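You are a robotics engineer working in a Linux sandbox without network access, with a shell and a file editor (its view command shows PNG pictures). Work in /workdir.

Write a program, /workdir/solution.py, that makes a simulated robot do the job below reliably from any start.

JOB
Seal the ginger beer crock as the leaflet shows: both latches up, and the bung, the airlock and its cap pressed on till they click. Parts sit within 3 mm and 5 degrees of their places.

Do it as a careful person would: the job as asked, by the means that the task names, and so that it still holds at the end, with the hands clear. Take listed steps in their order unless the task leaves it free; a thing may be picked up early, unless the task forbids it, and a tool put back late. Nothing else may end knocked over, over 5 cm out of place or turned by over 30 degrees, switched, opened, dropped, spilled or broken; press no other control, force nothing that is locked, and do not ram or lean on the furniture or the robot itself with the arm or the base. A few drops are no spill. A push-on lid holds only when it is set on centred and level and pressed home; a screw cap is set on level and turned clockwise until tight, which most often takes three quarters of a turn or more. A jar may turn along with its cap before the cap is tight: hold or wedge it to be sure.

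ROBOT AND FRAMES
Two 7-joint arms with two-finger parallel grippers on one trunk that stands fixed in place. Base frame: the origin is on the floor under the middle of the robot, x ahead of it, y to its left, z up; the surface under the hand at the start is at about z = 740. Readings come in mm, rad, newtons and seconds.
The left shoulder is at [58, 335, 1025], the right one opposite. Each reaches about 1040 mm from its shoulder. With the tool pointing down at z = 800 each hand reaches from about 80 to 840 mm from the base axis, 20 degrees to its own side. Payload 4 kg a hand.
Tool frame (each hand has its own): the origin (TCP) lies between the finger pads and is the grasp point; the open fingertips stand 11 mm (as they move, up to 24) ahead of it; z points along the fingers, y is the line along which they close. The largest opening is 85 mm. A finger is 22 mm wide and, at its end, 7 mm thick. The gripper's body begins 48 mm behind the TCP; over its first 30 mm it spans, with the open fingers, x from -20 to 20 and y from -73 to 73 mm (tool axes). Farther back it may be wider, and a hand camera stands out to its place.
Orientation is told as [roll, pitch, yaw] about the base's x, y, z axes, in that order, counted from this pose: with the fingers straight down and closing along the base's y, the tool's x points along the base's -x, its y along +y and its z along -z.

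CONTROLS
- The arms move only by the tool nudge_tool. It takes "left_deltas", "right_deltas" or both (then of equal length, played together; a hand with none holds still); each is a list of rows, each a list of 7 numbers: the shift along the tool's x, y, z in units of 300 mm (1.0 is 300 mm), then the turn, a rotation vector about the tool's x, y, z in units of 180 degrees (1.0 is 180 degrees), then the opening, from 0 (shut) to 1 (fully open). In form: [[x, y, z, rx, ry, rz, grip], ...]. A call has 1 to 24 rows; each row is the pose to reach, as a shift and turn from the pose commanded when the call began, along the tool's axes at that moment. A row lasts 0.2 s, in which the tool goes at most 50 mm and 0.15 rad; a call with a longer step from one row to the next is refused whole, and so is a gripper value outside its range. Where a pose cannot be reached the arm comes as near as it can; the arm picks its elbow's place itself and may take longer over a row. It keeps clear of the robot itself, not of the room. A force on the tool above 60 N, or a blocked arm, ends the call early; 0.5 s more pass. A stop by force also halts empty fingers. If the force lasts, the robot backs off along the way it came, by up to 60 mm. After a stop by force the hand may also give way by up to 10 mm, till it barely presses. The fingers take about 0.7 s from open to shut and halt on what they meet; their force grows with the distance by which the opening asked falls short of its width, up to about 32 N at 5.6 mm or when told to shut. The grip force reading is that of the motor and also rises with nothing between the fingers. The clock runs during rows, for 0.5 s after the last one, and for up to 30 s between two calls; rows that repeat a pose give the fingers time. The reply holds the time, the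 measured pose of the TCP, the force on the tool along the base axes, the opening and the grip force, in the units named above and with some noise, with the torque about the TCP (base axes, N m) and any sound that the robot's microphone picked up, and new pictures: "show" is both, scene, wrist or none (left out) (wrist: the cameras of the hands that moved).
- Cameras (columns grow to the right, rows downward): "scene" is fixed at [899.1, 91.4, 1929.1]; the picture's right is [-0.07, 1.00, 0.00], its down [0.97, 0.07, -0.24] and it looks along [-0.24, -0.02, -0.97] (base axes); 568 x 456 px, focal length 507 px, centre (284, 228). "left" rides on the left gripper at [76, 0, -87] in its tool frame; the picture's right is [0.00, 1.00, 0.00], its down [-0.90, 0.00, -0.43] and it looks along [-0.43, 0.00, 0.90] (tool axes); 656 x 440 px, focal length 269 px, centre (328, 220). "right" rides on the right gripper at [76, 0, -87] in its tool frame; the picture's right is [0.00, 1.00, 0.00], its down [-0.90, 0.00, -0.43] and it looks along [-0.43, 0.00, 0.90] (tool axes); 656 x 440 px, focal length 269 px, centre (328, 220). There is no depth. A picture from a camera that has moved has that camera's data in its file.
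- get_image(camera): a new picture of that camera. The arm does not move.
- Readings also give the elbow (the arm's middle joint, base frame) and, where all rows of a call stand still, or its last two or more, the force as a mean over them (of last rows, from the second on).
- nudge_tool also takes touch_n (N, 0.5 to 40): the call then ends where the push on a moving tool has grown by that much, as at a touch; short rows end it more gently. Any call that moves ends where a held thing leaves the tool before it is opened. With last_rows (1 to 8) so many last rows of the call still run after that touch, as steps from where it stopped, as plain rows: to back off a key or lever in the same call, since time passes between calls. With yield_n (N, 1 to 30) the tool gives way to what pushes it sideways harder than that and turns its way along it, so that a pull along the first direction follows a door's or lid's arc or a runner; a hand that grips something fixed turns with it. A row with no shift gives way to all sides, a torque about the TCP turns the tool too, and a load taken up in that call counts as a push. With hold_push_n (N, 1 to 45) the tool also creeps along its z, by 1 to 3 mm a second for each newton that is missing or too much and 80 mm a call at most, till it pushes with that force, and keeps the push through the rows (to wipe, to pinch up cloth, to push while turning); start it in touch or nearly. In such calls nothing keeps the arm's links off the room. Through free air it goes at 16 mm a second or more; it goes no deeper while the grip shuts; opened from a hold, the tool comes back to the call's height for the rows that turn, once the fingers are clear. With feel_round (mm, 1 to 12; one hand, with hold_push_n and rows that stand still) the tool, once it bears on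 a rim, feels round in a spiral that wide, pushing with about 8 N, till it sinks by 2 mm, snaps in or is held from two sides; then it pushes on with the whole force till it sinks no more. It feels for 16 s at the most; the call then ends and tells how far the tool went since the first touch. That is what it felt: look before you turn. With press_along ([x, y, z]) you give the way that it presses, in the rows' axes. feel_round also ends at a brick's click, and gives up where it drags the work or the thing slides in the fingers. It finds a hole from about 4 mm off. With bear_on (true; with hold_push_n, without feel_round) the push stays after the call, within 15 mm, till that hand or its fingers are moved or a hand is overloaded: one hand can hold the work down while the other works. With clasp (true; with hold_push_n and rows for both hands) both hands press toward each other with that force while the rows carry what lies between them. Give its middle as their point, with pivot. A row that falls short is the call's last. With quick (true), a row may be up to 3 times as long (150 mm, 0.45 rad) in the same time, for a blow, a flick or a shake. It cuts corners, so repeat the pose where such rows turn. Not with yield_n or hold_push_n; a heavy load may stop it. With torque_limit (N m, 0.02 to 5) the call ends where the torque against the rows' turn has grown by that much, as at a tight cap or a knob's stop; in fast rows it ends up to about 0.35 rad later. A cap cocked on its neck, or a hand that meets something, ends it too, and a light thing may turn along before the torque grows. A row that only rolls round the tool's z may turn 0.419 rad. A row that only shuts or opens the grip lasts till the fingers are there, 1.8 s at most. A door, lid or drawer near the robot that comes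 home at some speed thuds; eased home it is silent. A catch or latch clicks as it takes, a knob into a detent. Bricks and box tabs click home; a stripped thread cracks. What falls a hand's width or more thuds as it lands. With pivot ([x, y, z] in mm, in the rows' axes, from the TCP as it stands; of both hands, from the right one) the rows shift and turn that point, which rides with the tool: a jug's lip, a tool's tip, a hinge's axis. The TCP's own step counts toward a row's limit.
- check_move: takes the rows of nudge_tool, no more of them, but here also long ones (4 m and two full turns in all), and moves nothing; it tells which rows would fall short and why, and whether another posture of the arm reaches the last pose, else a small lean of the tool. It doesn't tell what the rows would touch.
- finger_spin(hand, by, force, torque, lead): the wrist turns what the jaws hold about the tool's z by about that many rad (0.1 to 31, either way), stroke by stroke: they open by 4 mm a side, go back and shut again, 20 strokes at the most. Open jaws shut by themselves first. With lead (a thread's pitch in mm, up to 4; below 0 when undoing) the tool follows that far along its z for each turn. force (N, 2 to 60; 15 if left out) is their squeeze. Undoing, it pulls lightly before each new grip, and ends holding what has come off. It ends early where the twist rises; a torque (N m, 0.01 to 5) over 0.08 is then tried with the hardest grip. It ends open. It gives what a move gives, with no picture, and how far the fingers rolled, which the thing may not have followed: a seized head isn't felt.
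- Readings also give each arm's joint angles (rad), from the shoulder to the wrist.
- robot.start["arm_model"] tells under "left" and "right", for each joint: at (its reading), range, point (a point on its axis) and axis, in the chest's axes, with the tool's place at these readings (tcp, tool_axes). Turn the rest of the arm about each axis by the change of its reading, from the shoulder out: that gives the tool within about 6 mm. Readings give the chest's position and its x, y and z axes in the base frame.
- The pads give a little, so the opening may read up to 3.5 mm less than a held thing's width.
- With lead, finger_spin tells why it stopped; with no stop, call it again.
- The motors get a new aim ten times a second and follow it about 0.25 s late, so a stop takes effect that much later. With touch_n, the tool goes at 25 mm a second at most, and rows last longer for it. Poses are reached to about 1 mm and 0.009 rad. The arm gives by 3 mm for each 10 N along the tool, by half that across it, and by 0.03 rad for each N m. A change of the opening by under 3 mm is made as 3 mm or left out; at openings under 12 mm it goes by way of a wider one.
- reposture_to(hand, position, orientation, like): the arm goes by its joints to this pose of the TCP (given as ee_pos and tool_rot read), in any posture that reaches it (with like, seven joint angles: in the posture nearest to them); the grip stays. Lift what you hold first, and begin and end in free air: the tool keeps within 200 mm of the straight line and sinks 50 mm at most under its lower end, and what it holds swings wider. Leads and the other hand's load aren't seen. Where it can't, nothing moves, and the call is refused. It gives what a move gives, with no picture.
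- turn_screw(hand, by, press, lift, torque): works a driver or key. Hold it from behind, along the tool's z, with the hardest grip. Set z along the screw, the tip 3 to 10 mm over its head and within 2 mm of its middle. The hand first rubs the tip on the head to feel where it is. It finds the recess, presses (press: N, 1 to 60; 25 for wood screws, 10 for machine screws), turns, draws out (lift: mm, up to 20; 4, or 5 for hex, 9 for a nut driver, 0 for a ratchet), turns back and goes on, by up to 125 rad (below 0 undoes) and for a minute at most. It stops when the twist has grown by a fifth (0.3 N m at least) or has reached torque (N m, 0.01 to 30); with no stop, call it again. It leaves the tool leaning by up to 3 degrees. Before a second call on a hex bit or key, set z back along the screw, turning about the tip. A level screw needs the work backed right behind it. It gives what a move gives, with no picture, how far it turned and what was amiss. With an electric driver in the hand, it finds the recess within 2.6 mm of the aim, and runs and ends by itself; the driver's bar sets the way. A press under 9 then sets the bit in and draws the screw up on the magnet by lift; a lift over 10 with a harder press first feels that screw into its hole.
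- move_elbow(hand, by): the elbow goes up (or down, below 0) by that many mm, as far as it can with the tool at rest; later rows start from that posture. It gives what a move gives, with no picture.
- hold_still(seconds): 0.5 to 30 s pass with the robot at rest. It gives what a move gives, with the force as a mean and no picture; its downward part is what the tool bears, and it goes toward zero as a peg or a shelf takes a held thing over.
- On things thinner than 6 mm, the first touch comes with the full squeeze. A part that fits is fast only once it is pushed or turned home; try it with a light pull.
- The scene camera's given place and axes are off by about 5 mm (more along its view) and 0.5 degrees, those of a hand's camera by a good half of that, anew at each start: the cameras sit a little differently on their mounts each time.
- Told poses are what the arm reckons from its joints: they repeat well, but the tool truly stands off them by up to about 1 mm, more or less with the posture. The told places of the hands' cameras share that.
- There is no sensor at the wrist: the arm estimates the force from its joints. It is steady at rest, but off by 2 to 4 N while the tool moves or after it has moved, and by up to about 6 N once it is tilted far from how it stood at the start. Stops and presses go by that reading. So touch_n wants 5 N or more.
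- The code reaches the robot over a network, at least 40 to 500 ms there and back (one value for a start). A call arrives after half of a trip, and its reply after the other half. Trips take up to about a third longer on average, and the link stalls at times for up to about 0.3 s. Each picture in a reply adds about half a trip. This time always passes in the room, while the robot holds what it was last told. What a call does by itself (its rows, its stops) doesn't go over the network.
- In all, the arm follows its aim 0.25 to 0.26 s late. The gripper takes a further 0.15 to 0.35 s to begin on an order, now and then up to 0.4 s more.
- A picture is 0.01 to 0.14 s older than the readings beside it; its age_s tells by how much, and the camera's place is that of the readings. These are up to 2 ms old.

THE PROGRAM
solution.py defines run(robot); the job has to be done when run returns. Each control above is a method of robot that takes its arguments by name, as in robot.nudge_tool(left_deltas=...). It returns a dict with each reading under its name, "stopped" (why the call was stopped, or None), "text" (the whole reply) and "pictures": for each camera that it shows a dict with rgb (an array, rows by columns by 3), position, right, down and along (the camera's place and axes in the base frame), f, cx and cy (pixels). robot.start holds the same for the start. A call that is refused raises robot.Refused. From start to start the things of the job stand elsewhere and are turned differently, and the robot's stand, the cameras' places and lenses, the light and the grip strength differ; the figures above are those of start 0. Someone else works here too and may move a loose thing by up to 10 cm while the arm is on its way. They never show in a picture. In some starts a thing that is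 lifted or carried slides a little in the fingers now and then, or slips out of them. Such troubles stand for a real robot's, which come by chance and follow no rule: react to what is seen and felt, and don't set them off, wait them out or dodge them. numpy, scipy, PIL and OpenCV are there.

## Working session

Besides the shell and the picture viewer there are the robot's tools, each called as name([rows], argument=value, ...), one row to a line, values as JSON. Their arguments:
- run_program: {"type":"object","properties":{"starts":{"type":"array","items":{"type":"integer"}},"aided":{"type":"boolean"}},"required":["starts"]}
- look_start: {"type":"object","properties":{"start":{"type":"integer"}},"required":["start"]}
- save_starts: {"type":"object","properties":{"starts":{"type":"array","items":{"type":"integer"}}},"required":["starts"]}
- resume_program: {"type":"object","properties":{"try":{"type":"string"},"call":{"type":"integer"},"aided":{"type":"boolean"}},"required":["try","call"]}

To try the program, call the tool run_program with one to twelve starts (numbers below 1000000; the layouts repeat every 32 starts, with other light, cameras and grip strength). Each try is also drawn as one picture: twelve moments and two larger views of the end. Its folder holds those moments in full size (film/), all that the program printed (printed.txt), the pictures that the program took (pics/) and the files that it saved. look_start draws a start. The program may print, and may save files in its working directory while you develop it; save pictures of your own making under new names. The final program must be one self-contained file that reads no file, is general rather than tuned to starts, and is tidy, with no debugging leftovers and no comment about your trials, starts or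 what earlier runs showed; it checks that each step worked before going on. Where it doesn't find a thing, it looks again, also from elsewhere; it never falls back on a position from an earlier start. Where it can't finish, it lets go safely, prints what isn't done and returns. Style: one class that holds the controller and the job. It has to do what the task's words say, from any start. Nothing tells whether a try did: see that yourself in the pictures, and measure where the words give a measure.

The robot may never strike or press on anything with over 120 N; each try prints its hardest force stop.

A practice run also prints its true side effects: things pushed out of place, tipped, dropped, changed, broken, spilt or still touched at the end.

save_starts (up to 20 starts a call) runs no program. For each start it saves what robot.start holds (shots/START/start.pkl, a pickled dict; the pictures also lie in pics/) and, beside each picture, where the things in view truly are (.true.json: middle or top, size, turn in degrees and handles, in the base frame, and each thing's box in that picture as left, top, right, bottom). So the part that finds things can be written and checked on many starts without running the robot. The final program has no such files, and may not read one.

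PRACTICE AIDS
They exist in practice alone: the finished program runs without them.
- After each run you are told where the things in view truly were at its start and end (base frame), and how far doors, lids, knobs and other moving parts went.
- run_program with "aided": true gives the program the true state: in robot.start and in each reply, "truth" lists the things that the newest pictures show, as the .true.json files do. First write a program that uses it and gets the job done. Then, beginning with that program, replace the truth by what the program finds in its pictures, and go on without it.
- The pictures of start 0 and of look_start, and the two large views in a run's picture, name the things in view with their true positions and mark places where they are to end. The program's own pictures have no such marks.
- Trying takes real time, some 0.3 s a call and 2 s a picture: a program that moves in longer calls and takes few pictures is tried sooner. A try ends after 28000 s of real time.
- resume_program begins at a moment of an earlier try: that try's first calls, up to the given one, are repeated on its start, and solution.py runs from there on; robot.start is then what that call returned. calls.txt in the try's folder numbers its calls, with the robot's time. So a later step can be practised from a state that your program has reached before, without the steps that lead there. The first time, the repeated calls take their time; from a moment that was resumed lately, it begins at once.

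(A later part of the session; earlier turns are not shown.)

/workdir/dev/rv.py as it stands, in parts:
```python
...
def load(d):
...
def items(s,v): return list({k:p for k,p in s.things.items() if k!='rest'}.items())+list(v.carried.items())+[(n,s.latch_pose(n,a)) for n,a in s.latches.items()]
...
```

run_program(starts=[224,225,226,227,228,229,230,231,232,233,234,235], aided=false)

```text
start 224: the program ran to its end; ended at 343 s after 220 calls; force stops 0; side effects: none; picture: runs/049_start224/film.png
truly, at the start (base frame, mm): stoneware crock middle [687.0, 41.0, 799.0], turned -57.0 degrees; sealing ring middle [643.0, 501.0, 756.0], turned 60.0 degrees; crock lid middle [629.0, -319.0, 757.0], turned 106.0 degrees; airlock float middle [616.0, 301.0, 787.0], turned 104.0 degrees; rubber bung middle [664.0, 313.0, 783.0], turned 104.0 degrees; airlock middle [487.0, 98.0, 757.0], turned 45.0 degrees; airlock cap middle [572.0, 290.0, 776.0], turned 104.0 degrees; leaflet middle [308.0, 71.0, 873.0], turned 91.0 degrees; left crock latch middle [620.0, 146.0, 821.0], turned to 100.0 degrees (shut 0.0, open 100.0); wooden parts block middle [591.0, 295.0, 754.0], turned 104.0 degrees; right crock latch middle [754.0, -64.0, 821.0], turned to 100.0 degrees (shut 0.0, open 100.0)
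truly, at the end (base frame, mm): stoneware crock middle [688.0, 40.0, 799.0], turned -58.0 degrees; crock lid middle [689.0, 40.0, 869.0], turned 150.0 degrees; airlock middle [690.0, 40.0, 914.0], turned -151.0 degrees; airlock cap middle [690.0, 40.0, 946.0], turned 48.0 degrees; leaflet middle [308.0, 71.0, 873.0], turned 91.0 degrees; left crock latch middle [642.0, 116.0, 859.0], turned to -0.0 degrees (shut 0.0, open 100.0); wooden parts block middle [591.0, 294.0, 754.0], turned 104.0 degrees
truly, parts that move: left crock latch turns from 0 (shut) to 100 (open) degrees: 100 at the start, -0 to 100 on the way, -0 at the end; right crock latch turns from 0 (shut) to 100 (open) degrees: 100 at the start, -0 to 100 on the way, -0 at the end
The crock is sealed.

start 225: the program ran to its end; ended at 419 s after 247 calls; force stops 0; side effects: none; picture: runs/049_start225/film.png
truly, at the start (base frame, mm): stoneware crock middle [603.0, 56.0, 799.0], turned -2.0 degrees; sealing ring middle [687.0, -477.0, 756.0], turned -74.0 degrees; crock lid middle [609.0, 299.0, 757.0], turned -131.0 degrees; airlock float middle [771.0, -270.0, 787.0], turned -82.0 degrees; rubber bung middle [721.0, -278.0, 783.0], turned -82.0 degrees; airlock middle [699.0, -92.0, 757.0], turned 22.0 degrees; airlock cap middle [815.0, -264.0, 776.0], turned -82.0 degrees; left crock latch middle [478.0, 60.0, 821.0], turned to 100.0 degrees (shut 0.0, open 100.0); right crock latch middle [728.0, 52.0, 821.0], turned to 100.0 degrees (shut 0.0, open 100.0); wooden cross rest middle [687.0, -477.0, 746.0], turned -74.0 degrees; wooden parts block middle [795.0, -267.0, 754.0], turned -82.0 degrees
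truly, at the end (base frame, mm): stoneware crock middle [605.0, 56.0, 799.0], turned -1.0 degrees; crock lid middle [604.0, 56.0, 869.0], turned -175.0 degrees; rubber bung middle [604.0, 56.0, 886.0], turned -44.0 degrees; airlock middle [604.0, 56.0, 914.0], turned -74.0 degrees; airlock cap middle [604.0, 56.0, 946.0], turned -53.0 degrees; left crock latch middle [516.0, 57.0, 859.0], turned to -0.0 degrees (shut 0.0, open 100.0)
truly, parts that move: left crock latch turns from 0 (shut) to 100 (open) degrees: 100 at the start, -0 to 100 on the way, -0 at the end; right crock latch turns from 0 (shut) to 100 (open) degrees: 100 at the start, -0 to 100 on the way, -0 at the end
lid: the lid isn't where it was
The crock is sealed.

start 226: the program ran to its end; ended at 410 s after 251 calls; force stops 0; side effects: none; picture: runs/049_start226/film.png
truly, at the start (base frame, mm): stoneware crock middle [599.0, 51.0, 799.0], turned 33.0 degrees; sealing ring middle [761.0, -387.0, 756.0], turned -96.0 degrees; crock lid middle [619.0, 324.0, 757.0], turned -152.0 degrees; airlock float middle [630.0, -140.0, 787.0], turned -93.0 degrees; rubber bung middle [580.0, -137.0, 783.0], turned -93.0 degrees; airlock middle [816.0, -1.0, 757.0], turned 39.0 degrees; airlock cap middle [675.0, -142.0, 776.0], turned -93.0 degrees; right crock latch middle [704.0, 118.0, 821.0], turned to 100.0 degrees (shut 0.0, open 100.0); left crock latch middle [494.0, -16.0, 821.0], turned to 100.0 degrees (shut 0.0, open 100.0); wooden parts block middle [655.0, -141.0, 754.0], turned -93.0 degrees
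truly, at the end (base frame, mm): stoneware crock middle [598.0, 52.0, 799.0], turned 33.0 degrees; sealing ring middle [597.0, 53.0, 848.0], turned -53.0 degrees; crock lid middle [599.0, 52.0, 869.0], turned 164.0 degrees; airlock float middle [598.0, 51.0, 925.0], turned -82.0 degrees; rubber bung middle [599.0, 52.0, 886.0], turned -78.0 degrees; airlock middle [599.0, 52.0, 914.0], turned -134.0 degrees; airlock cap middle [599.0, 52.0, 946.0], turned -79.0 degrees; left crock latch middle [524.0, 3.0, 859.0], turned to -0.0 degrees (shut 0.0, open 100.0)
truly, parts that move: right crock latch turns from 0 (shut) to 100 (open) degrees: 100 at the start, -0 to 100 on the way, -0 at the end; left crock latch turns from 0 (shut) to 100 (open) degrees: 100 at the start, -0 to 100 on the way, -0 at the end
The crock is sealed.

start 227: the program ran to its end; ended at 463 s after 239 calls; force stops 0; side effects: none; picture: runs/049_start227/film.png
truly, at the start (base frame, mm): stoneware crock middle [544.0, 29.0, 799.0], turned 144.0 degrees; sealing ring middle [602.0, -363.0, 756.0], turned -118.0 degrees; crock lid middle [696.0, 313.0, 757.0], turned -162.0 degrees; airlock float middle [677.0, -153.0, 787.0], turned -92.0 degrees; rubber bung middle [627.0, -151.0, 783.0], turned -92.0 degrees; airlock middle [837.0, -264.0, 757.0], turned -127.0 degrees; airlock cap middle [722.0, -154.0, 776.0], turned -92.0 degrees; right crock latch middle [443.0, 102.0, 821.0], turned to 100.0 degrees (shut 0.0, open 100.0); left crock latch middle [645.0, -44.0, 821.0], turned to 100.0 degrees (shut 0.0, open 100.0); wooden parts block middle [702.0, -154.0, 754.0], turned -92.0 degrees; wooden cross rest middle [602.0, -363.0, 746.0], turned -118.0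 degrees
truly, at the end (base frame, mm): stoneware crock middle [548.0, 26.0, 799.0], turned 144.0 degrees; sealing ring middle [547.0, 26.0, 848.0], turned -44.0 degrees; crock lid middle [548.0, 27.0, 869.0], turned 169.0 degrees; airlock float middle [547.0, 27.0, 925.0], turned -81.0 degrees; rubber bung middle [548.0, 27.0, 886.0], turned -78.0 degrees; airlock middle [548.0, 27.0, 914.0], turned -164.0 degrees; airlock cap middle [548.0, 27.0, 946.0], turned -77.0 degrees; right crock latch middle [476.0, 78.0, 859.0], turned to -0.0 degrees (shut 0.0, open 100.0)
truly, parts that move: right crock latch turns from 0 (shut) to 100 (open) degrees: 100 at the start, -0 to 100 on the way, -0 at the end; left crock latch turns from 0 (shut) to 100 (open) degrees: 100 at the start, -0 to 100 on the way, -0 at the end
airlock: the airlock isn't where it was
The crock is sealed.

start 228: the program ran to its end; ended at 396 s after 242 calls; force stops 0; side effects: none; picture: runs/049_start228/film.png
truly, at the start (base frame, mm): stoneware crock middle [578.0, 25.0, 799.0], turned -146.0 degrees; sealing ring middle [665.0, -329.0, 756.0], turned -99.0 degrees; crock lid middle [570.0, 271.0, 757.0], turned 168.0 degrees; airlock float middle [667.0, -153.0, 787.0], turned -94.0 degrees; rubber bung middle [617.0, -150.0, 783.0], turned -94.0 degrees; airlock middle [906.0, -283.0, 757.0], turned -92.0 degrees; airlock cap middle [712.0, -156.0, 776.0], turned -94.0 degrees; right crock latch middle [475.0, -44.0, 821.0], turned to 100.0 degrees (shut 0.0, open 100.0); left crock latch middle [682.0, 94.0, 821.0], turned to 100.0 degrees (shut 0.0, open 100.0); wooden cross rest middle [665.0, -329.0, 746.0], turned -99.0 degrees; wooden parts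 block middle [692.0, -155.0, 754.0], turned -94.0 degrees
truly, at the end (base frame, mm): stoneware crock middle [582.0, 28.0, 799.0], turned -146.0 degrees; sealing ring middle [582.0, 27.0, 848.0], turned -51.0 degrees; crock lid middle [582.0, 28.0, 869.0], turned 123.0 degrees; airlock middle [582.0, 28.0, 914.0], turned 121.0 degrees; airlock cap middle [582.0, 29.0, 946.0], turned -64.0 degrees; right crock latch middle [508.0, -22.0, 859.0], turned to -0.0 degrees (shut 0.0, open 100.0)
truly, parts that move: right crock latch turns from 0 (shut) to 100 (open) degrees: 100 at the start, -0 to 100 on the way, -0 at the end; left crock latch turns from 0 (shut) to 100 (open) degrees: 100 at the start, -0 to 100 on the way, -0 at the end
The crock is sealed.

start 229: the program ran to its end; ended at 405 s after 220 calls; force stops 0; side effects: none; picture: runs/049_start229/film.png
truly, at the start (base frame, mm): stoneware crock middle [595.0, -16.0, 799.0], turned -104.0 degrees; sealing ring middle [699.0, 458.0, 756.0], turned 60.0 degrees; crock lid middle [674.0, -275.0, 757.0], turned -81.0 degrees; airlock float middle [705.0, 216.0, 787.0], turned 128.0 degrees; rubber bung middle [744.0, 247.0, 783.0], turned 128.0 degrees; airlock middle [523.0, 219.0, 757.0], turned -50.0 degrees; airlock cap middle [669.0, 189.0, 776.0], turned 128.0 degrees; left crock latch middle [624.0, 105.0, 821.0], turned to 100.0 degrees (shut 0.0, open 100.0); right crock latch middle [565.0, -138.0, 821.0], turned to 100.0 degrees (shut 0.0, open 100.0); leaflet middle [347.0, 70.0, 873.0], turned 89.0 degrees; wooden parts block middle [685.0, 201.0, 754.0], turned 128.0 degrees; wooden cross rest middle [699.0, 458.0, 746.0], turned 60.0 degrees
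truly, at the end (base frame, mm): stoneware crock middle [597.0, -15.0, 799.0], turned -104.0 degrees; crock lid middle [597.0, -16.0, 869.0], turned -66.0 degrees; rubber bung middle [597.0, -16.0, 886.0], turned 95.0 degrees; airlock middle [597.0, -16.0, 914.0], turned 105.0 degrees; airlock cap middle [598.0, -16.0, 946.0], turned 98.0 degrees; leaflet middle [347.0, 70.0, 873.0], turned 89.0 degrees; right crock latch middle [575.0, -101.0, 859.0], turned to -0.0 degrees (shut 0.0, open 100.0); left crock latch middle [618.0, 71.0, 859.0], turned to -0.0 degrees (shut 0.0, open 100.0)
truly, parts that move: left crock latch turns from 0 (shut) to 100 (open) degrees: 100 at the start, -0 to 100 on the way, -0 at the end; right crock latch turns from 0 (shut) to 100 (open) degrees: 100 at the start, -0 to 100 on the way, -0 at the end
The crock is sealed.

start 230: the program ran to its end; ended at 450 s after 236 calls; force stops 0; side effects: none; picture: runs/049_start230/film.png
truly, at the start (base frame, mm): stoneware crock middle [589.0, 12.0, 799.0], turned 55.0 degrees; sealing ring middle [741.0, -394.0, 756.0], turned -101.0 degrees; crock lid middle [680.0, 353.0, 757.0], turned -46.0 degrees; airlock float middle [749.0, -198.0, 787.0], turned -106.0 degrees; rubber bung middle [701.0, -184.0, 783.0], turned -106.0 degrees; airlock middle [583.0, -198.0, 757.0], turned -49.0 degrees; airlock cap middle [792.0, -211.0, 776.0], turned -106.0 degrees; left crock latch middle [517.0, -90.0, 821.0], turned to 100.0 degrees (shut 0.0, open 100.0); right crock latch middle [661.0, 114.0, 821.0], turned to 100.0 degrees (shut 0.0, open 100.0); wooden parts block middle [773.0, -205.0, 754.0], turned -106.0 degrees; wooden cross rest middle [741.0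, -394.0, 746.0], turned -101.0 degrees
truly, at the end (base frame, mm): stoneware crock middle [589.0, 12.0, 799.0], turned 55.0 degrees; sealing ring middle [589.0, 13.0, 848.0], turned -67.0 degrees; crock lid middle [590.0, 12.0, 869.0], turned -91.0 degrees; airlock float middle [590.0, 13.0, 925.0], turned -79.0 degrees; rubber bung middle [590.0, 12.0, 886.0], turned -92.0 degrees; airlock middle [590.0, 12.0, 914.0], turned 166.0 degrees; airlock cap middle [591.0, 13.0, 946.0], turned -76.0 degrees; left crock latch middle [538.0, -60.0, 859.0], turned to -0.0 degrees (shut 0.0, open 100.0); right crock latch middle [640.0, 85.0, 859.0], turned to -0.0 degrees (shut 0.0, open 100.0)
truly, parts that move: left crock latch turns from 0 (shut) to 100 (open) degrees: 100 at the start, -0 to 100 on the way, -0 at the end; right crock latch turns from 0 (shut) to 100 (open) degrees: 100 at the start, -0 to 100 on the way, -0 at the end
airlock: the airlock isn't where it was
The crock is sealed.

start 231: the program ran to its end; ended at 316 s after 210 calls; force stops 0; side effects: none; picture: runs/049_start231/film.png
truly, at the start (base frame, mm): stoneware crock middle [544.0, -174.0, 799.0], turned 144.0 degrees; sealing ring middle [691.0, -556.0, 756.0], turned -104.0 degrees; crock lid middle [577.0, 176.0, 757.0], turned -18.0 degrees; airlock float middle [652.0, -348.0, 787.0], turned -92.0 degrees; rubber bung middle [602.0, -346.0, 783.0], turned -92.0 degrees; airlock middle [741.0, -227.0, 757.0], turned -126.0 degrees; airlock cap middle [697.0, -349.0, 776.0], turned -92.0 degrees; right crock latch middle [442.0, -101.0, 821.0], turned to 100.0 degrees (shut 0.0, open 100.0); left crock latch middle [645.0, -246.0, 821.0],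 turned to 100.0 degrees (shut 0.0, open 100.0); wooden parts block middle [677.0, -348.0, 754.0], turned -92.0 degrees
truly, at the end (base frame, mm): stoneware crock middle [543.0, -174.0, 799.0], turned 144.0 degrees; sealing ring middle [542.0, -174.0, 848.0], turned -45.0 degrees; crock lid middle [543.0, -175.0, 869.0], turned -34.0 degrees; airlock float middle [543.0, -176.0, 925.0], turned -79.0 degrees; airlock middle [543.0, -175.0, 914.0], turned 105.0 degrees; airlock cap middle [543.0, -175.0, 946.0], turned -77.0 degrees; right crock latch middle [471.0, -122.0, 859.0], turned to -0.0 degrees (shut 0.0, open 100.0); left crock latch middle [615.0, -227.0, 859.0], turned to -0.0 degrees (shut 0.0, open 100.0)
truly, parts that move: right crock latch turns from 0 (shut) to 100 (open) degrees: 100 at the start, -0 to 100 on the way, -0 at the end; left crock latch turns from 0 (shut) to 100 (open) degrees: 100 at the start, -0 to 100 on the way, -0 at the end
The crock is sealed.

start 232: the program ran to its end; ended at 502 s after 271 calls; force stops 0; side effects: none; picture: runs/049_start232/film.png
truly, at the start (base frame, mm): stoneware crock middle [583.0, -132.0, 799.0], turned 82.0 degrees; sealing ring middle [737.0, -508.0, 756.0], turned -82.0 degrees; crock lid middle [637.0, 222.0, 757.0], turned 169.0 degrees; airlock float middle [721.0, -299.0, 787.0], turned -102.0 degrees; rubber bung middle [672.0, -289.0, 783.0], turned -102.0 degrees; airlock middle [773.0, -137.0, 757.0], turned -67.0 degrees; airlock cap middle [765.0, -308.0, 776.0], turned -102.0 degrees; left crock latch middle [566.0, -256.0, 821.0], turned to 100.0 degrees (shut 0.0, open 100.0); right crock latch middle [600.0, -9.0, 821.0], turned to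 100.0 degrees (shut 0.0, open 100.0); wooden parts block middle [746.0, -304.0, 754.0], turned -102.0 degrees; leaflet middle [928.0, -14.0, 873.0], turned -93.0 degrees
truly, at the end (base frame, mm): stoneware crock middle [584.0, -131.0, 799.0], turned 82.0 degrees; crock lid middle [585.0, -130.0, 869.0], turned 105.0 degrees; rubber bung middle [585.0, -130.0, 886.0], turned -86.0 degrees; airlock middle [585.0, -130.0, 914.0], turned 180.0 degrees; airlock cap middle [585.0, -130.0, 946.0], turned -87.0 degrees; right crock latch middle [597.0, -43.0, 859.0], turned to -0.0 degrees (shut 0.0, open 100.0)
truly, parts that move: left crock latch turns from 0 (shut) to 100 (open) degrees: 100 at the start, -0 to 100 on the way, -0 at the end; right crock latch turns from 0 (shut) to 100 (open) degrees: 100 at the start, -0 to 100 on the way, -0 at the end
ring: stopped (right hand): the held thing left the tool; the commanded pose is now the measured one
The crock is sealed.

start 233: the program ran to its end; ended at 395 s after 224 calls; force stops 0; side effects: none; picture: runs/049_start233/film.png
truly, at the start (base frame, mm): stoneware crock middle [659.0, 140.0, 799.0], turned 101.0 degrees; sealing ring middle [792.0, -237.0, 756.0], turned -99.0 degrees; crock lid middle [681.0, 459.0, 757.0], turned 71.0 degrees; airlock float middle [571.0, -43.0, 787.0], turned -89.0 degrees; rubber bung middle [521.0, -44.0, 783.0], turned -89.0 degrees; airlock middle [501.0, -164.0, 757.0], turned 137.0 degrees; airlock cap middle [616.0, -42.0, 776.0], turned -89.0 degrees; wooden parts block middle [596.0, -43.0, 754.0], turned -89.0 degrees; left crock latch middle [684.0, 18.0, 821.0], turned to 100.0 degrees (shut 0.0, open 100.0); right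 crock latch middle [635.0, 262.0, 821.0], turned to 100.0 degrees (shut 0.0, open 100.0)
truly, at the end (base frame, mm): stoneware crock middle [660.0, 140.0, 799.0], turned 100.0 degrees; sealing ring middle [659.0, 141.0, 848.0], turned -54.0 degrees; crock lid middle [661.0, 140.0, 869.0], turned 25.0 degrees; rubber bung middle [661.0, 140.0, 886.0], turned -57.0 degrees; airlock middle [661.0, 140.0, 914.0], turned -90.0 degrees; airlock cap middle [661.0, 140.0, 946.0], turned -74.0 degrees; right crock latch middle [645.0, 227.0, 859.0], turned to -0.0 degrees (shut 0.0, open 100.0)
truly, parts that move: left crock latch turns from 0 (shut) to 100 (open) degrees: 100 at the start, -0 to 100 on the way, -0 at the end; right crock latch turns from 0 (shut) to 100 (open) degrees: 100 at the start, -0 to 100 on the way, -0 at the end
The crock is sealed.

start 234: the program ran to its end; ended at 383 s after 221 calls; force stops 0; side effects: none; picture: runs/049_start234/film.png
truly, at the start (base frame, mm): stoneware crock middle [598.0, -37.0, 799.0], turned -16.0 degrees; sealing ring middle [558.0, -514.0, 756.0], turned -117.0 degrees; crock lid middle [592.0, 270.0, 757.0], turned -138.0 degrees; airlock float middle [628.0, -269.0, 787.0], turned -128.0 degrees; rubber bung middle [589.0, -239.0, 783.0], turned -128.0 degrees; airlock middle [707.0, -331.0, 783.0], turned -128.0 degrees; airlock cap middle [664.0, -297.0, 776.0], turned -128.0 degrees; left crock latch middle [478.0, -4.0, 821.0], turned to 100.0 degrees (shut 0.0, open 100.0); wooden parts block middle [648.0, -285.0, 754.0], turned -128.0 degrees; right crock latch middle [718.0, -71.0, 821.0], turned to 100.0 degrees (shut 0.0, open 100.0); wooden cross rest middle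 [558.0, -514.0, 746.0], turned -117.0 degrees
truly, at the end (base frame, mm): stoneware crock middle [600.0, -38.0, 799.0], turned -16.0 degrees; sealing ring middle [600.0, -37.0, 848.0], turned -54.0 degrees; crock lid middle [600.0, -39.0, 869.0], turned 161.0 degrees; airlock middle [600.0, -39.0, 914.0], turned -106.0 degrees; airlock cap middle [600.0, -39.0, 946.0], turned -98.0 degrees; left crock latch middle [514.0, -14.0, 859.0], turned to -0.0 degrees (shut 0.0, open 100.0)
truly, parts that move: left crock latch turns from 0 (shut) to 100 (open) degrees: 100 at the start, -0 to 100 on the way, -0 at the end; right crock latch turns from 0 (shut) to 100 (open) degrees: 100 at the start, -0 to 100 on the way, -0 at the end
The crock is sealed.

start 235: the program ran to its end; ended at 438 s after 228 calls; force stops 0; side effects: none; picture: runs/049_start235/film.png
truly, at the start (base frame, mm): stoneware crock middle [672.0, -64.0, 799.0], turned -80.0 degrees; sealing ring middle [751.0, -508.0, 756.0], turned -100.0 degrees; crock lid middle [624.0, 179.0, 757.0], turned -119.0 degrees; airlock float middle [824.0, -312.0, 787.0], turned -75.0 degrees; rubber bung middle [776.0, -325.0, 783.0], turned -75.0 degrees; airlock middle [648.0, -242.0, 757.0], turned -33.0 degrees; airlock cap middle [868.0, -301.0, 776.0], turned -75.0 degrees; left crock latch middle [651.0, 58.0, 821.0], turned to 100.0 degrees (shut 0.0, open 100.0); right crock latch middle [694.0, -187.0, 821.0], turned to 100.0 degrees (shut 0.0, open 100.0); wooden cross rest middle [751.0, -508.0, 746.0], turned -100.0 degrees
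truly, at the end (base frame, mm): stoneware crock middle [673.0, -66.0, 799.0], turned -80.0 degrees; sealing ring middle [673.0, -66.0, 848.0], turned -69.0 degrees; crock lid middle [673.0, -65.0, 869.0], turned -134.0 degrees; rubber bung middle [674.0, -65.0, 886.0], turned -42.0 degrees; airlock middle [674.0, -65.0, 914.0], turned 134.0 degrees; airlock cap middle [674.0, -65.0, 946.0], turned -45.0 degrees; right crock latch middle [689.0, -154.0, 859.0], turned to -0.0 degrees (shut 0.0, open 100.0)
truly, parts that move: left crock latch turns from 0 (shut) to 100 (open) degrees: 100 at the start, -0 to 100 on the way, -0 at the end; right crock latch turns from 0 (shut) to 100 (open) degrees: 100 at the start, -0 to 100 on the way, -0 at the end
The crock is sealed.
```

```bash
cd /workdir && ls; cmp solution.py /tmp/final_b.py && echo same; wc solution.py; cat t56.py
```

```text
__pycache__
dev
l.png
lg.sh
ls.sh
m.png
m1.png
m2.png
mk.sh
pics
runs
shots
solution.py
src
src_bak1
src_bak2
src_bak3
src_bak4
src_bak5
src_bak6
src_bak7
start0
t1.py
t10.py
t11.py
t12.py
t13.py
t14.py
t15.py
t16.py
t17.py
t18.py
t19.py
t2.py
t20.py
t21.py
t22.py
t23.py
t24.py
t25.py
t26.py
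t27.py
t28.py
t29.py
t3.py
t30.py
t31.py
t32.py
t33.py
t34.py
t35.py
t36.py
t37.py
t38.py
t39.py
t4.py
t40.py
t41.py
t42.py
t43.py
t44.py
t45.py
t46.py
t47.py
t48.py
t49.py
t5.py
t50.py
t51.py
t52.py
t53.py
t54.py
t55.py
t56.py
t57.py
t6.py
t7.py
t8.py
t9.py
same
 1812 11328 97190 solution.py
# float confirm crops of unaided tries
import cv2,numpy as np,glob,json,sys
ims=[]
for d in sorted(glob.glob('runs/'+sys.argv[1])):
    P=sorted(p for p in glob.glob(d+'/pics/*.png') if 'scene' not in p)
    for p in P[-8:-7]:
        im=cv2.imread(p); c=im[150:330,238:418]
        c=cv2.resize(c,(260,260),interpolation=cv2.INTER_CUBIC); cv2.putText(c,d[14:]+' '+p.split('/')[-1][:3],(4,16),0,.55,(0,255,255),2); ims.append(c)
while len(ims)%4: ims.append(ims[0]*0)
cv2.imwrite('m.png',np.vstack([np.hstack(ims[i:i+4]) for i in range(0,len(ims),4)]))
```

```bash
cd /workdir && python3 t56.py '049_*' && ls runs | tail -14
```

```text
048_start217
048_start71
049_start224
049_start225
049_start226
049_start227
049_start228
049_start229
049_start230
049_start231
049_start232
049_start233
049_start234
049_start235
```

View /workdir/m.png

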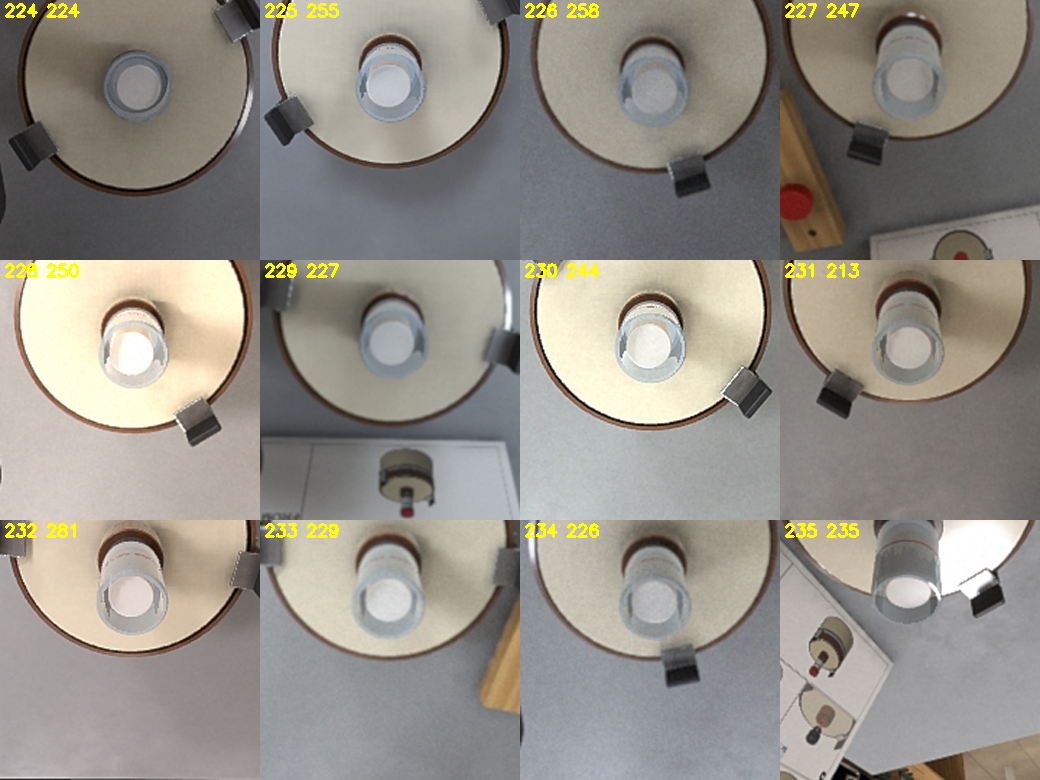

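```bash
cd /workdir && grep -nEi "truth|open\(|imwrite|pickle|debug|trial|earlier run|start [0-9]|TODO" solution.py; grep -nE "^class |^def |^import|^from" solution.py; sed -n 1,40p solution.py; cat runs/049_start232/printed.txt; ls runs/049_start232 runs/049_start232/film
```

```text
6:import itertools
7:import warnings
8:from types import SimpleNamespace as Record
10:import cv2
11:import numpy as np
12:from numpy.linalg import inv, norm
13:from scipy.optimize import least_squares
14:from scipy.sparse.csgraph import dijkstra
15:from scipy.spatial.transform import Rotation
111:def turn(axis, angle):
122:def shift(x=0.0, y=0.0, z=0.0):
130:def pose_of(position, rotation_vector=(0.0, 0.0, 0.0)):
136:def step_of(pose):
141:def apply(pose, points):
145:def unit(vectors):
149:def round_angles(count):
153:def circle(radius, height, count):
158:def hinge(values):
162:def fingertip(opening):
167:class CrockSealer:
1811:def run(robot):
"""Seal the ginger beer crock: ring, lid, both latches, bung, airlock, float, cap.

Lengths are in mm and angles in rad. A pose is a 4x4 matrix in the base frame. The pose of a
round part has its origin in the middle of the part's foot and its z along the part's axis.
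"""
import itertools
import warnings
from types import SimpleNamespace as Record

import cv2
import numpy as np
from numpy.linalg import inv, norm
from scipy.optimize import least_squares
from scipy.sparse.csgraph import dijkstra
from scipy.spatial.transform import Rotation

HANDS = ("left", "right")
TABLE = 740.0
UP = np.array([0.0, 0.0, 1.0])
DOWN = np.diag([-1.0, 1.0, -1.0, 1.0])
CAMERA = np.array([76.0, 0.0, -87.0])
FULL_OPEN = 85.0

# The straight edges of a fully open finger that its hand's camera sees, in the tool frame.
FINGER_EDGES = np.array([[(11, 48.95, -24), (11, 48.95, 4)], [(11, 43.8, -24), (11, 43.8, 4)],
                         [(11, 45, -26.6), (11, 48, -26.6)], [(7, 42.5, 10.8), (-6, 42.5, 10.8)],
                         [(-11, 42.5, 1), (-11, 42.5, -21)]])

# Each round thing is a stack of tubes: (radius, bore, from height, to height).
STACKS = {
    "crock": [(86.0, 71.2, 0.0, 104.0), (86.0, 81.0, 104.0, 117.7)],
    "ring": [(79.0, 71.5, 0.0, 8.0)],
    "lid": [(79.5, 0.0, 0.0, 10.0), (21.0, 0.0, 10.0, 34.0)],
    "bung": [(11.5, 0.0, 0.0, 14.0), (16.0, 0.0, 14.0, 28.0)],
    "airlock": [(5.0, 0.0, 0.0, 22.0), (17.5, 0.0, 22.0, 72.0)],
    "float": [(11.5, 0.0, 0.0, 37.0)],
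    "cap": [(21.0, 0.0, 0.0, 15.0)],
}

# The circles that show on each: (radius, height, facing). One that faces up (1) or down (-1)
ring: stopped (right hand): the held thing left the tool; the commanded pose is now the measured one
The crock is sealed.
runs/049_start232:
calls.txt
film
film.png
pics
printed.txt
solution.py

runs/049_start232/film:
00_0s.png
01_18s.png
02_55s.png
03_81s.png
04_107s.png
05_144s.png
06_170s.png
07_215s.png
08_273s.png
09_341s.png
10_422s.png
11_502s.png
```

```bash
cd /workdir && for d in runs/049_*; do echo "$d: $(tr '\n' '|' < $d/printed.txt | cut -c1-300)"; done; grep -n "def " solution.py | sed -n 1,200p | cut -c1-110 | tail -70
```

```text
runs/049_start224: The crock is sealed.|
runs/049_start225: lid: the lid isn't where it was|The crock is sealed.|
runs/049_start226: The crock is sealed.|
runs/049_start227: airlock: the airlock isn't where it was|The crock is sealed.|
runs/049_start228: The crock is sealed.|
runs/049_start229: The crock is sealed.|
runs/049_start230: airlock: the airlock isn't where it was|The crock is sealed.|
runs/049_start231: The crock is sealed.|
runs/049_start232: ring: stopped (right hand): the held thing left the tool; the commanded pose is now the measured one|The crock is sealed.|
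runs/049_start233: The crock is sealed.|
runs/049_start234: The crock is sealed.|
runs/049_start235: The crock is sealed.|
872:        def over_block(grid):
875:        def over_lid(grid):
889:    def ways_to_rest(self, name):
901:    def tint(self, name, pose, views):
914:    def tumbled(self, name, views):
936:    def find(self, name, views):
969:    def find_leaflet(self, views):
981:        def best(places, yaws):
999:    def find_latches(self, views, reach):
1017:    def cheapest(plans):
1021:    def vantages(place):
1028:    def look_at(self, place):
1041:    def survey(self, wanted):
1070:    def search(self, name, views, score):
1084:    def anchor(self):
1088:    def take_in(self, name, views):
1104:    def move(self, name, change):
1110:    def seat(self, name):
1113:    def lying(self, name):
1116:    def pose(self, name):
1119:    def locate(self, names, view):
1152:    def check_way_up(self, name, view):
1164:    def pinpoint(self, name, pose, view, reach):
1169:    def locate_crock(self, view):
1172:    def calibrate(self, hand):
1192:    def fit_mount(self, hand, views):
1208:        def residuals(values):
1223:    def check_hold(self, hand, view):
1254:    def expect(stopped):
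1258:    def gripping(self, hand, name):
1261:    def feel_hold(self, hand):
1267:    def grips(name, leans, lying, middle=None, floor=None):
1286:    def approaches(grasps):
1291:    def releases(self, name, grips):
1304:    def placings(self, name, grips):
1310:    def plan_pick(self, hand, name):
1334:    def plan_fetch(self, hand, name):
1360:    def pick(self, name, plan):
1390:    def shove(self, name):
1410:    def over_crock(self, hand, rise):
1418:    def push(self, hand, force, rows=6, **options):
1423:    def press(self, hand):
1431:    def let_go(self, hand):
1441:    def in_mouth(self, name):
1444:    def tuck_in(self, hand):
1450:    def free_ring(self):
1465:    def set_down(self, hand):
1494:    def place(self, hand):
1523:    def insert(self, hand):
1528:        def within(height):
1544:    def centre_lid(self, hand):
1558:    def press_home(self, name):
1584:    def lies_level(self, name, view):
1600:    def stands_low(self, name, view):
1606:    def centre_float(self, hand, view):
1628:    def inspect(self, hand):
1636:    def confirm(self, name, hand):
1653:    def prepare_hand(self, planner, name):
1661:    def fetch(self, name):
1678:    def in_place(self, name):
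1683:    def fit_part(self, name):
1702:    def latch_path(self, name, first, last, side, roll):
1712:    def plan_latch(self, hand, name):
1723:    def latch_angle(self, name, view):
1729:    def close_latch(self, name):
1759:    def recover(self, step, thorough):
1775:    def do(self, step):
1790:    def stand_clear(self):
1803:    def run(self):
1811:def run(robot):
```

```bash
cd /workdir && sed -n 1,75p runs/049_start224/calls.txt | cut -c1-130; ls runs/049_start224/pics | head -60; sed -n 1628,1700p solution.py
```

```text
1 0.1 s get_image
2 0.3 s get_image
3 0.5 s get_image
4 5.5 s reposture_to
5 10.3 s reposture_to
6 10.4 s get_image
7 13.1 s reposture_to
8 17.8 s reposture_to
9 22.4 s reposture_to
10 22.5 s get_image
11 25.2 s reposture_to
12 25.2 s get_image
13 48.6 s nudge_tool
14 51.2 s reposture_to
15 51.2 s get_image
16 53.4 s nudge_tool
17 53.5 s get_image
18 55.6 s nudge_tool
19 55.7 s get_image
20 57.2 s nudge_tool
21 57.3 s get_image
22 59.4 s nudge_tool
23 59.5 s get_image
24 61.5 s nudge_tool
25 61.6 s get_image
26 70.9 s nudge_tool
27 74.0 s reposture_to
28 74.1 s get_image
29 76.2 s nudge_tool
30 76.3 s get_image
31 77.4 s nudge_tool
32 79.8 s nudge_tool
33 81.2 s nudge_tool
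34 81.3 s get_image
35 83.2 s nudge_tool
36 84.6 s nudge_tool
37 84.7 s get_image
38 88.8 s reposture_to
39 88.9 s get_image
40 90.3 s nudge_tool
41 91.3 s nudge_tool
42 91.4 s get_image
43 92.8 s nudge_tool
44 94.6 s nudge_tool
45 94.7 s get_image
46 96.3 s nudge_tool
47 97.5 s nudge_tool
48 99.1 s nudge_tool
49 101.1 s nudge_tool
50 101.2 s get_image
51 103.2 s nudge_tool
52 106.9 s reposture_to
53 109.7 s reposture_to
54 109.8 s get_image
55 112.1 s nudge_tool
56 112.2 s get_image
57 114.3 s nudge_tool
58 114.3 s get_image
59 115.8 s nudge_tool
60 115.9 s get_image
61 118.0 s nudge_tool
62 118.1 s get_image
63 120.3 s nudge_tool
64 120.4 s get_image
65 129.1 s nudge_tool
66 131.7 s reposture_to
67 131.8 s get_image
68 133.1 s nudge_tool
69 133.2 s get_image
70 134.2 s nudge_tool
71 136.4 s nudge_tool
72 137.8 s nudge_tool
73 137.9 s get_image
74 139.8 s nudge_tool
75 141.2 s nudge_tool
000_left.json
000_left.png
000_right.json
000_right.png
000_scene.json
000_scene.png
001_scene.json
001_scene.png
002_left.json
002_left.png
003_right.json
003_right.png
007_left.json
007_left.png
013_right.json
013_right.png
015_scene.json
015_scene.png
019_left.json
019_left.png
021_left.json
021_left.png
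024_left.json
024_left.png
026_left.json
026_left.png
028_left.json
028_left.png
031_left.json
031_left.png
035_left.json
035_left.png
038_left.json
038_left.png
042_left.json
042_left.png
046_left.json
046_left.png
049_left.json
049_left.png
052_left.json
052_left.png
056_left.json
056_left.png
062_left.json
062_left.png
067_right.json
067_right.png
069_right.json
069_right.png
072_right.json
072_right.png
074_right.json
074_right.png
076_right.json
076_right.png
078_right.json
078_right.png
083_right.json
083_right.png
    def inspect(self, hand):
        """A view of the work with the fingers out of the way."""
        self.set_opening(hand, FULL_OPEN)
        view = self.look(hand)
        if "lid" in self.seated:
            self.locate_crock(view)
        return view

    def confirm(self, name, hand):
        """See that a part sits in its place."""
        view = self.inspect(hand)
        if name in SMALL:
            right = "snap" in self.heard or self.stands_low(name, view)
        else:
            right = self.lies_level(name, view)
        if not right:
            self.things.pop(name, None)
            self.upset = True
            raise InterruptedError(f"the {name} doesn't sit right")
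        if name == "float":
            self.centre_float(hand, view)
        self.things[name] = self.seat(name)
        self.seated.append(name)
        self.let_go_at.pop(name, None)

    def prepare_hand(self, planner, name):
        """The better hand's plan, made anew if that hand's camera has first to be calibrated."""
        plan = self.cheapest(planner(hand, name) for hand in HANDS)
        if plan and plan.hand not in self.mount:
            self.calibrate(plan.hand)
            return planner(plan.hand, name)
        return plan

    def fetch(self, name):
        """Take a part so that it can be put in its place, laying it down anew if need be; gives the hand."""
        for _ in range(7):
            direct = self.prepare_hand(self.plan_pick, name)
            plan = direct or self.prepare_hand(self.plan_fetch, name)
            if not plan:
                break
            if self.pick(name, plan):
                if direct:
                    return plan.hand
                self.set_down(plan.hand)
        if name in SMALL:
            self.shove(name)
        elif self.in_mouth(name):
            self.free_ring()
        raise InterruptedError(f"the {name} is out of reach")

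    def in_place(self, name):
        """Whether a part that isn't held seems to have dropped into its place."""
        offset = inv(self.seat(name)) @ self.things[name]
        return norm(offset[:2, 3]) < 5 and offset[2, 3] < 9 and offset[2, 2] > np.cos(0.05)

    def fit_part(self, name):
        hand = next((hand for hand, held in self.held.items() if held), None)
        self.heard = ""
        if not hand and (name not in self.things or name in self.doubtful):
            raise InterruptedError(f"the {name} hasn't been seen clearly yet")
        if hand or name == self.jammed or not self.in_place(name):
            self.jammed = None
            hand = hand or self.fetch(name)
            self.place(hand)
        if name in SNAPPING and "snap" not in self.heard:
            hand = self.press_home(name)
        for view in [] if hand else self.look_at(self.seat(name)[:3, 3]):
            hand = view.camera
        if not hand:
            raise InterruptedError(f"the {name} can't be looked at")
        self.confirm(name, hand)

    # ------------------------------------------------------------------ latches
```

```bash
cd /workdir && cat > /tmp/ringchk.py <<'E'
import cv2,numpy as np,glob,json,re
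# ring check: the last hand picture before the red ring is covered, i.e. the one with the largest ring-coloured closed annulus
ims=[]
for d in sorted(glob.glob('runs/049_*')):
    calls=[l.split() for l in open(d+'/calls.txt')]
    P=sorted(p for p in glob.glob(d+'/pics/*.png') if 'scene' not in p)
    J=[json.load(open(p[:-4]+'.json')) for p in P]
    print(d,len(P),list(J[10].keys())) if d.endswith('224') else None
    ims.append((d,P,J))
d,P,J=ims[0]
for p,j in list(zip(P,J))[:26]: print(p.split('/')[-1],{k:(np.round(v,0).tolist() if k=='position' else None) for k,v in j.items() if k=='position'})
E
python3 /tmp/ringchk.py
```

```text
runs/049_start224 68 ['position', 'right', 'down', 'along', 'f', 'cx', 'cy', 'age_s']
000_left.png {'position': [345.0, 187.0, 1161.0]}
000_right.png {'position': [358.0, -148.0, 1172.0]}
002_left.png {'position': [345.0, 187.0, 1161.0]}
003_right.png {'position': [358.0, -148.0, 1172.0]}
007_left.png {'position': [531.0, 280.0, 1280.0]}
013_right.png {'position': [527.0, -281.0, 1279.0]}
019_left.png {'position': [655.0, 25.0, 1146.0]}
021_left.png {'position': [668.0, 61.0, 1141.0]}
024_left.png {'position': [565.0, 57.0, 1119.0]}
026_left.png {'position': [568.0, 45.0, 998.0]}
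028_left.png {'position': [649.0, -9.0, 1026.0]}
031_left.png {'position': [732.0, 50.0, 1032.0]}
035_left.png {'position': [729.0, 464.0, 1004.0]}
038_left.png {'position': [738.0, 450.0, 924.0]}
042_left.png {'position': [738.0, 449.0, 864.0]}
046_left.png {'position': [738.0, 449.0, 974.0]}
049_left.png {'position': [643.0, -52.0, 1026.0]}
052_left.png {'position': [644.0, -51.0, 988.0]}
056_left.png {'position': [643.0, -51.0, 970.0]}
062_left.png {'position': [656.0, -48.0, 1030.0]}
067_right.png {'position': [709.0, -54.0, 1131.0]}
069_right.png {'position': [691.0, -20.0, 1135.0]}
072_right.png {'position': [621.0, -91.0, 1104.0]}
074_right.png {'position': [621.0, -72.0, 983.0]}
076_right.png {'position': [718.0, -57.0, 1007.0]}
078_right.png {'position': [734.0, 40.0, 1032.0]}
```

```bash
cd /workdir && cat > /tmp/ringchk.py <<'E'
import cv2,numpy as np,glob
ims=[]
for d in sorted(glob.glob('runs/049_*')):
    calls=[l.split()[3] for l in open(d+'/calls.txt') if len(l.split())>3]
    P=sorted(p for p in glob.glob(d+'/pics/*.png') if not p.split('/')[-1].startswith('000'))
    k=next(i for i in range(30,len(calls)) if calls[i]=='get_image' and calls[i-4:i]==['nudge_tool']*4)
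    p=P[calls[:k].count('get_image')]
    c=cv2.resize(cv2.imread(p),(328,220),interpolation=cv2.INTER_AREA)
    cv2.putText(c,d[14:]+' '+p.split('/')[-1][:3],(4,16),0,.55,(0,255,255),2); ims.append(c)
cv2.imwrite('m.png',np.vstack([np.hstack(ims[i:i+4]) for i in range(0,len(ims),4)]))
E
python3 /tmp/ringchk.py
```

```text
(no output)
```

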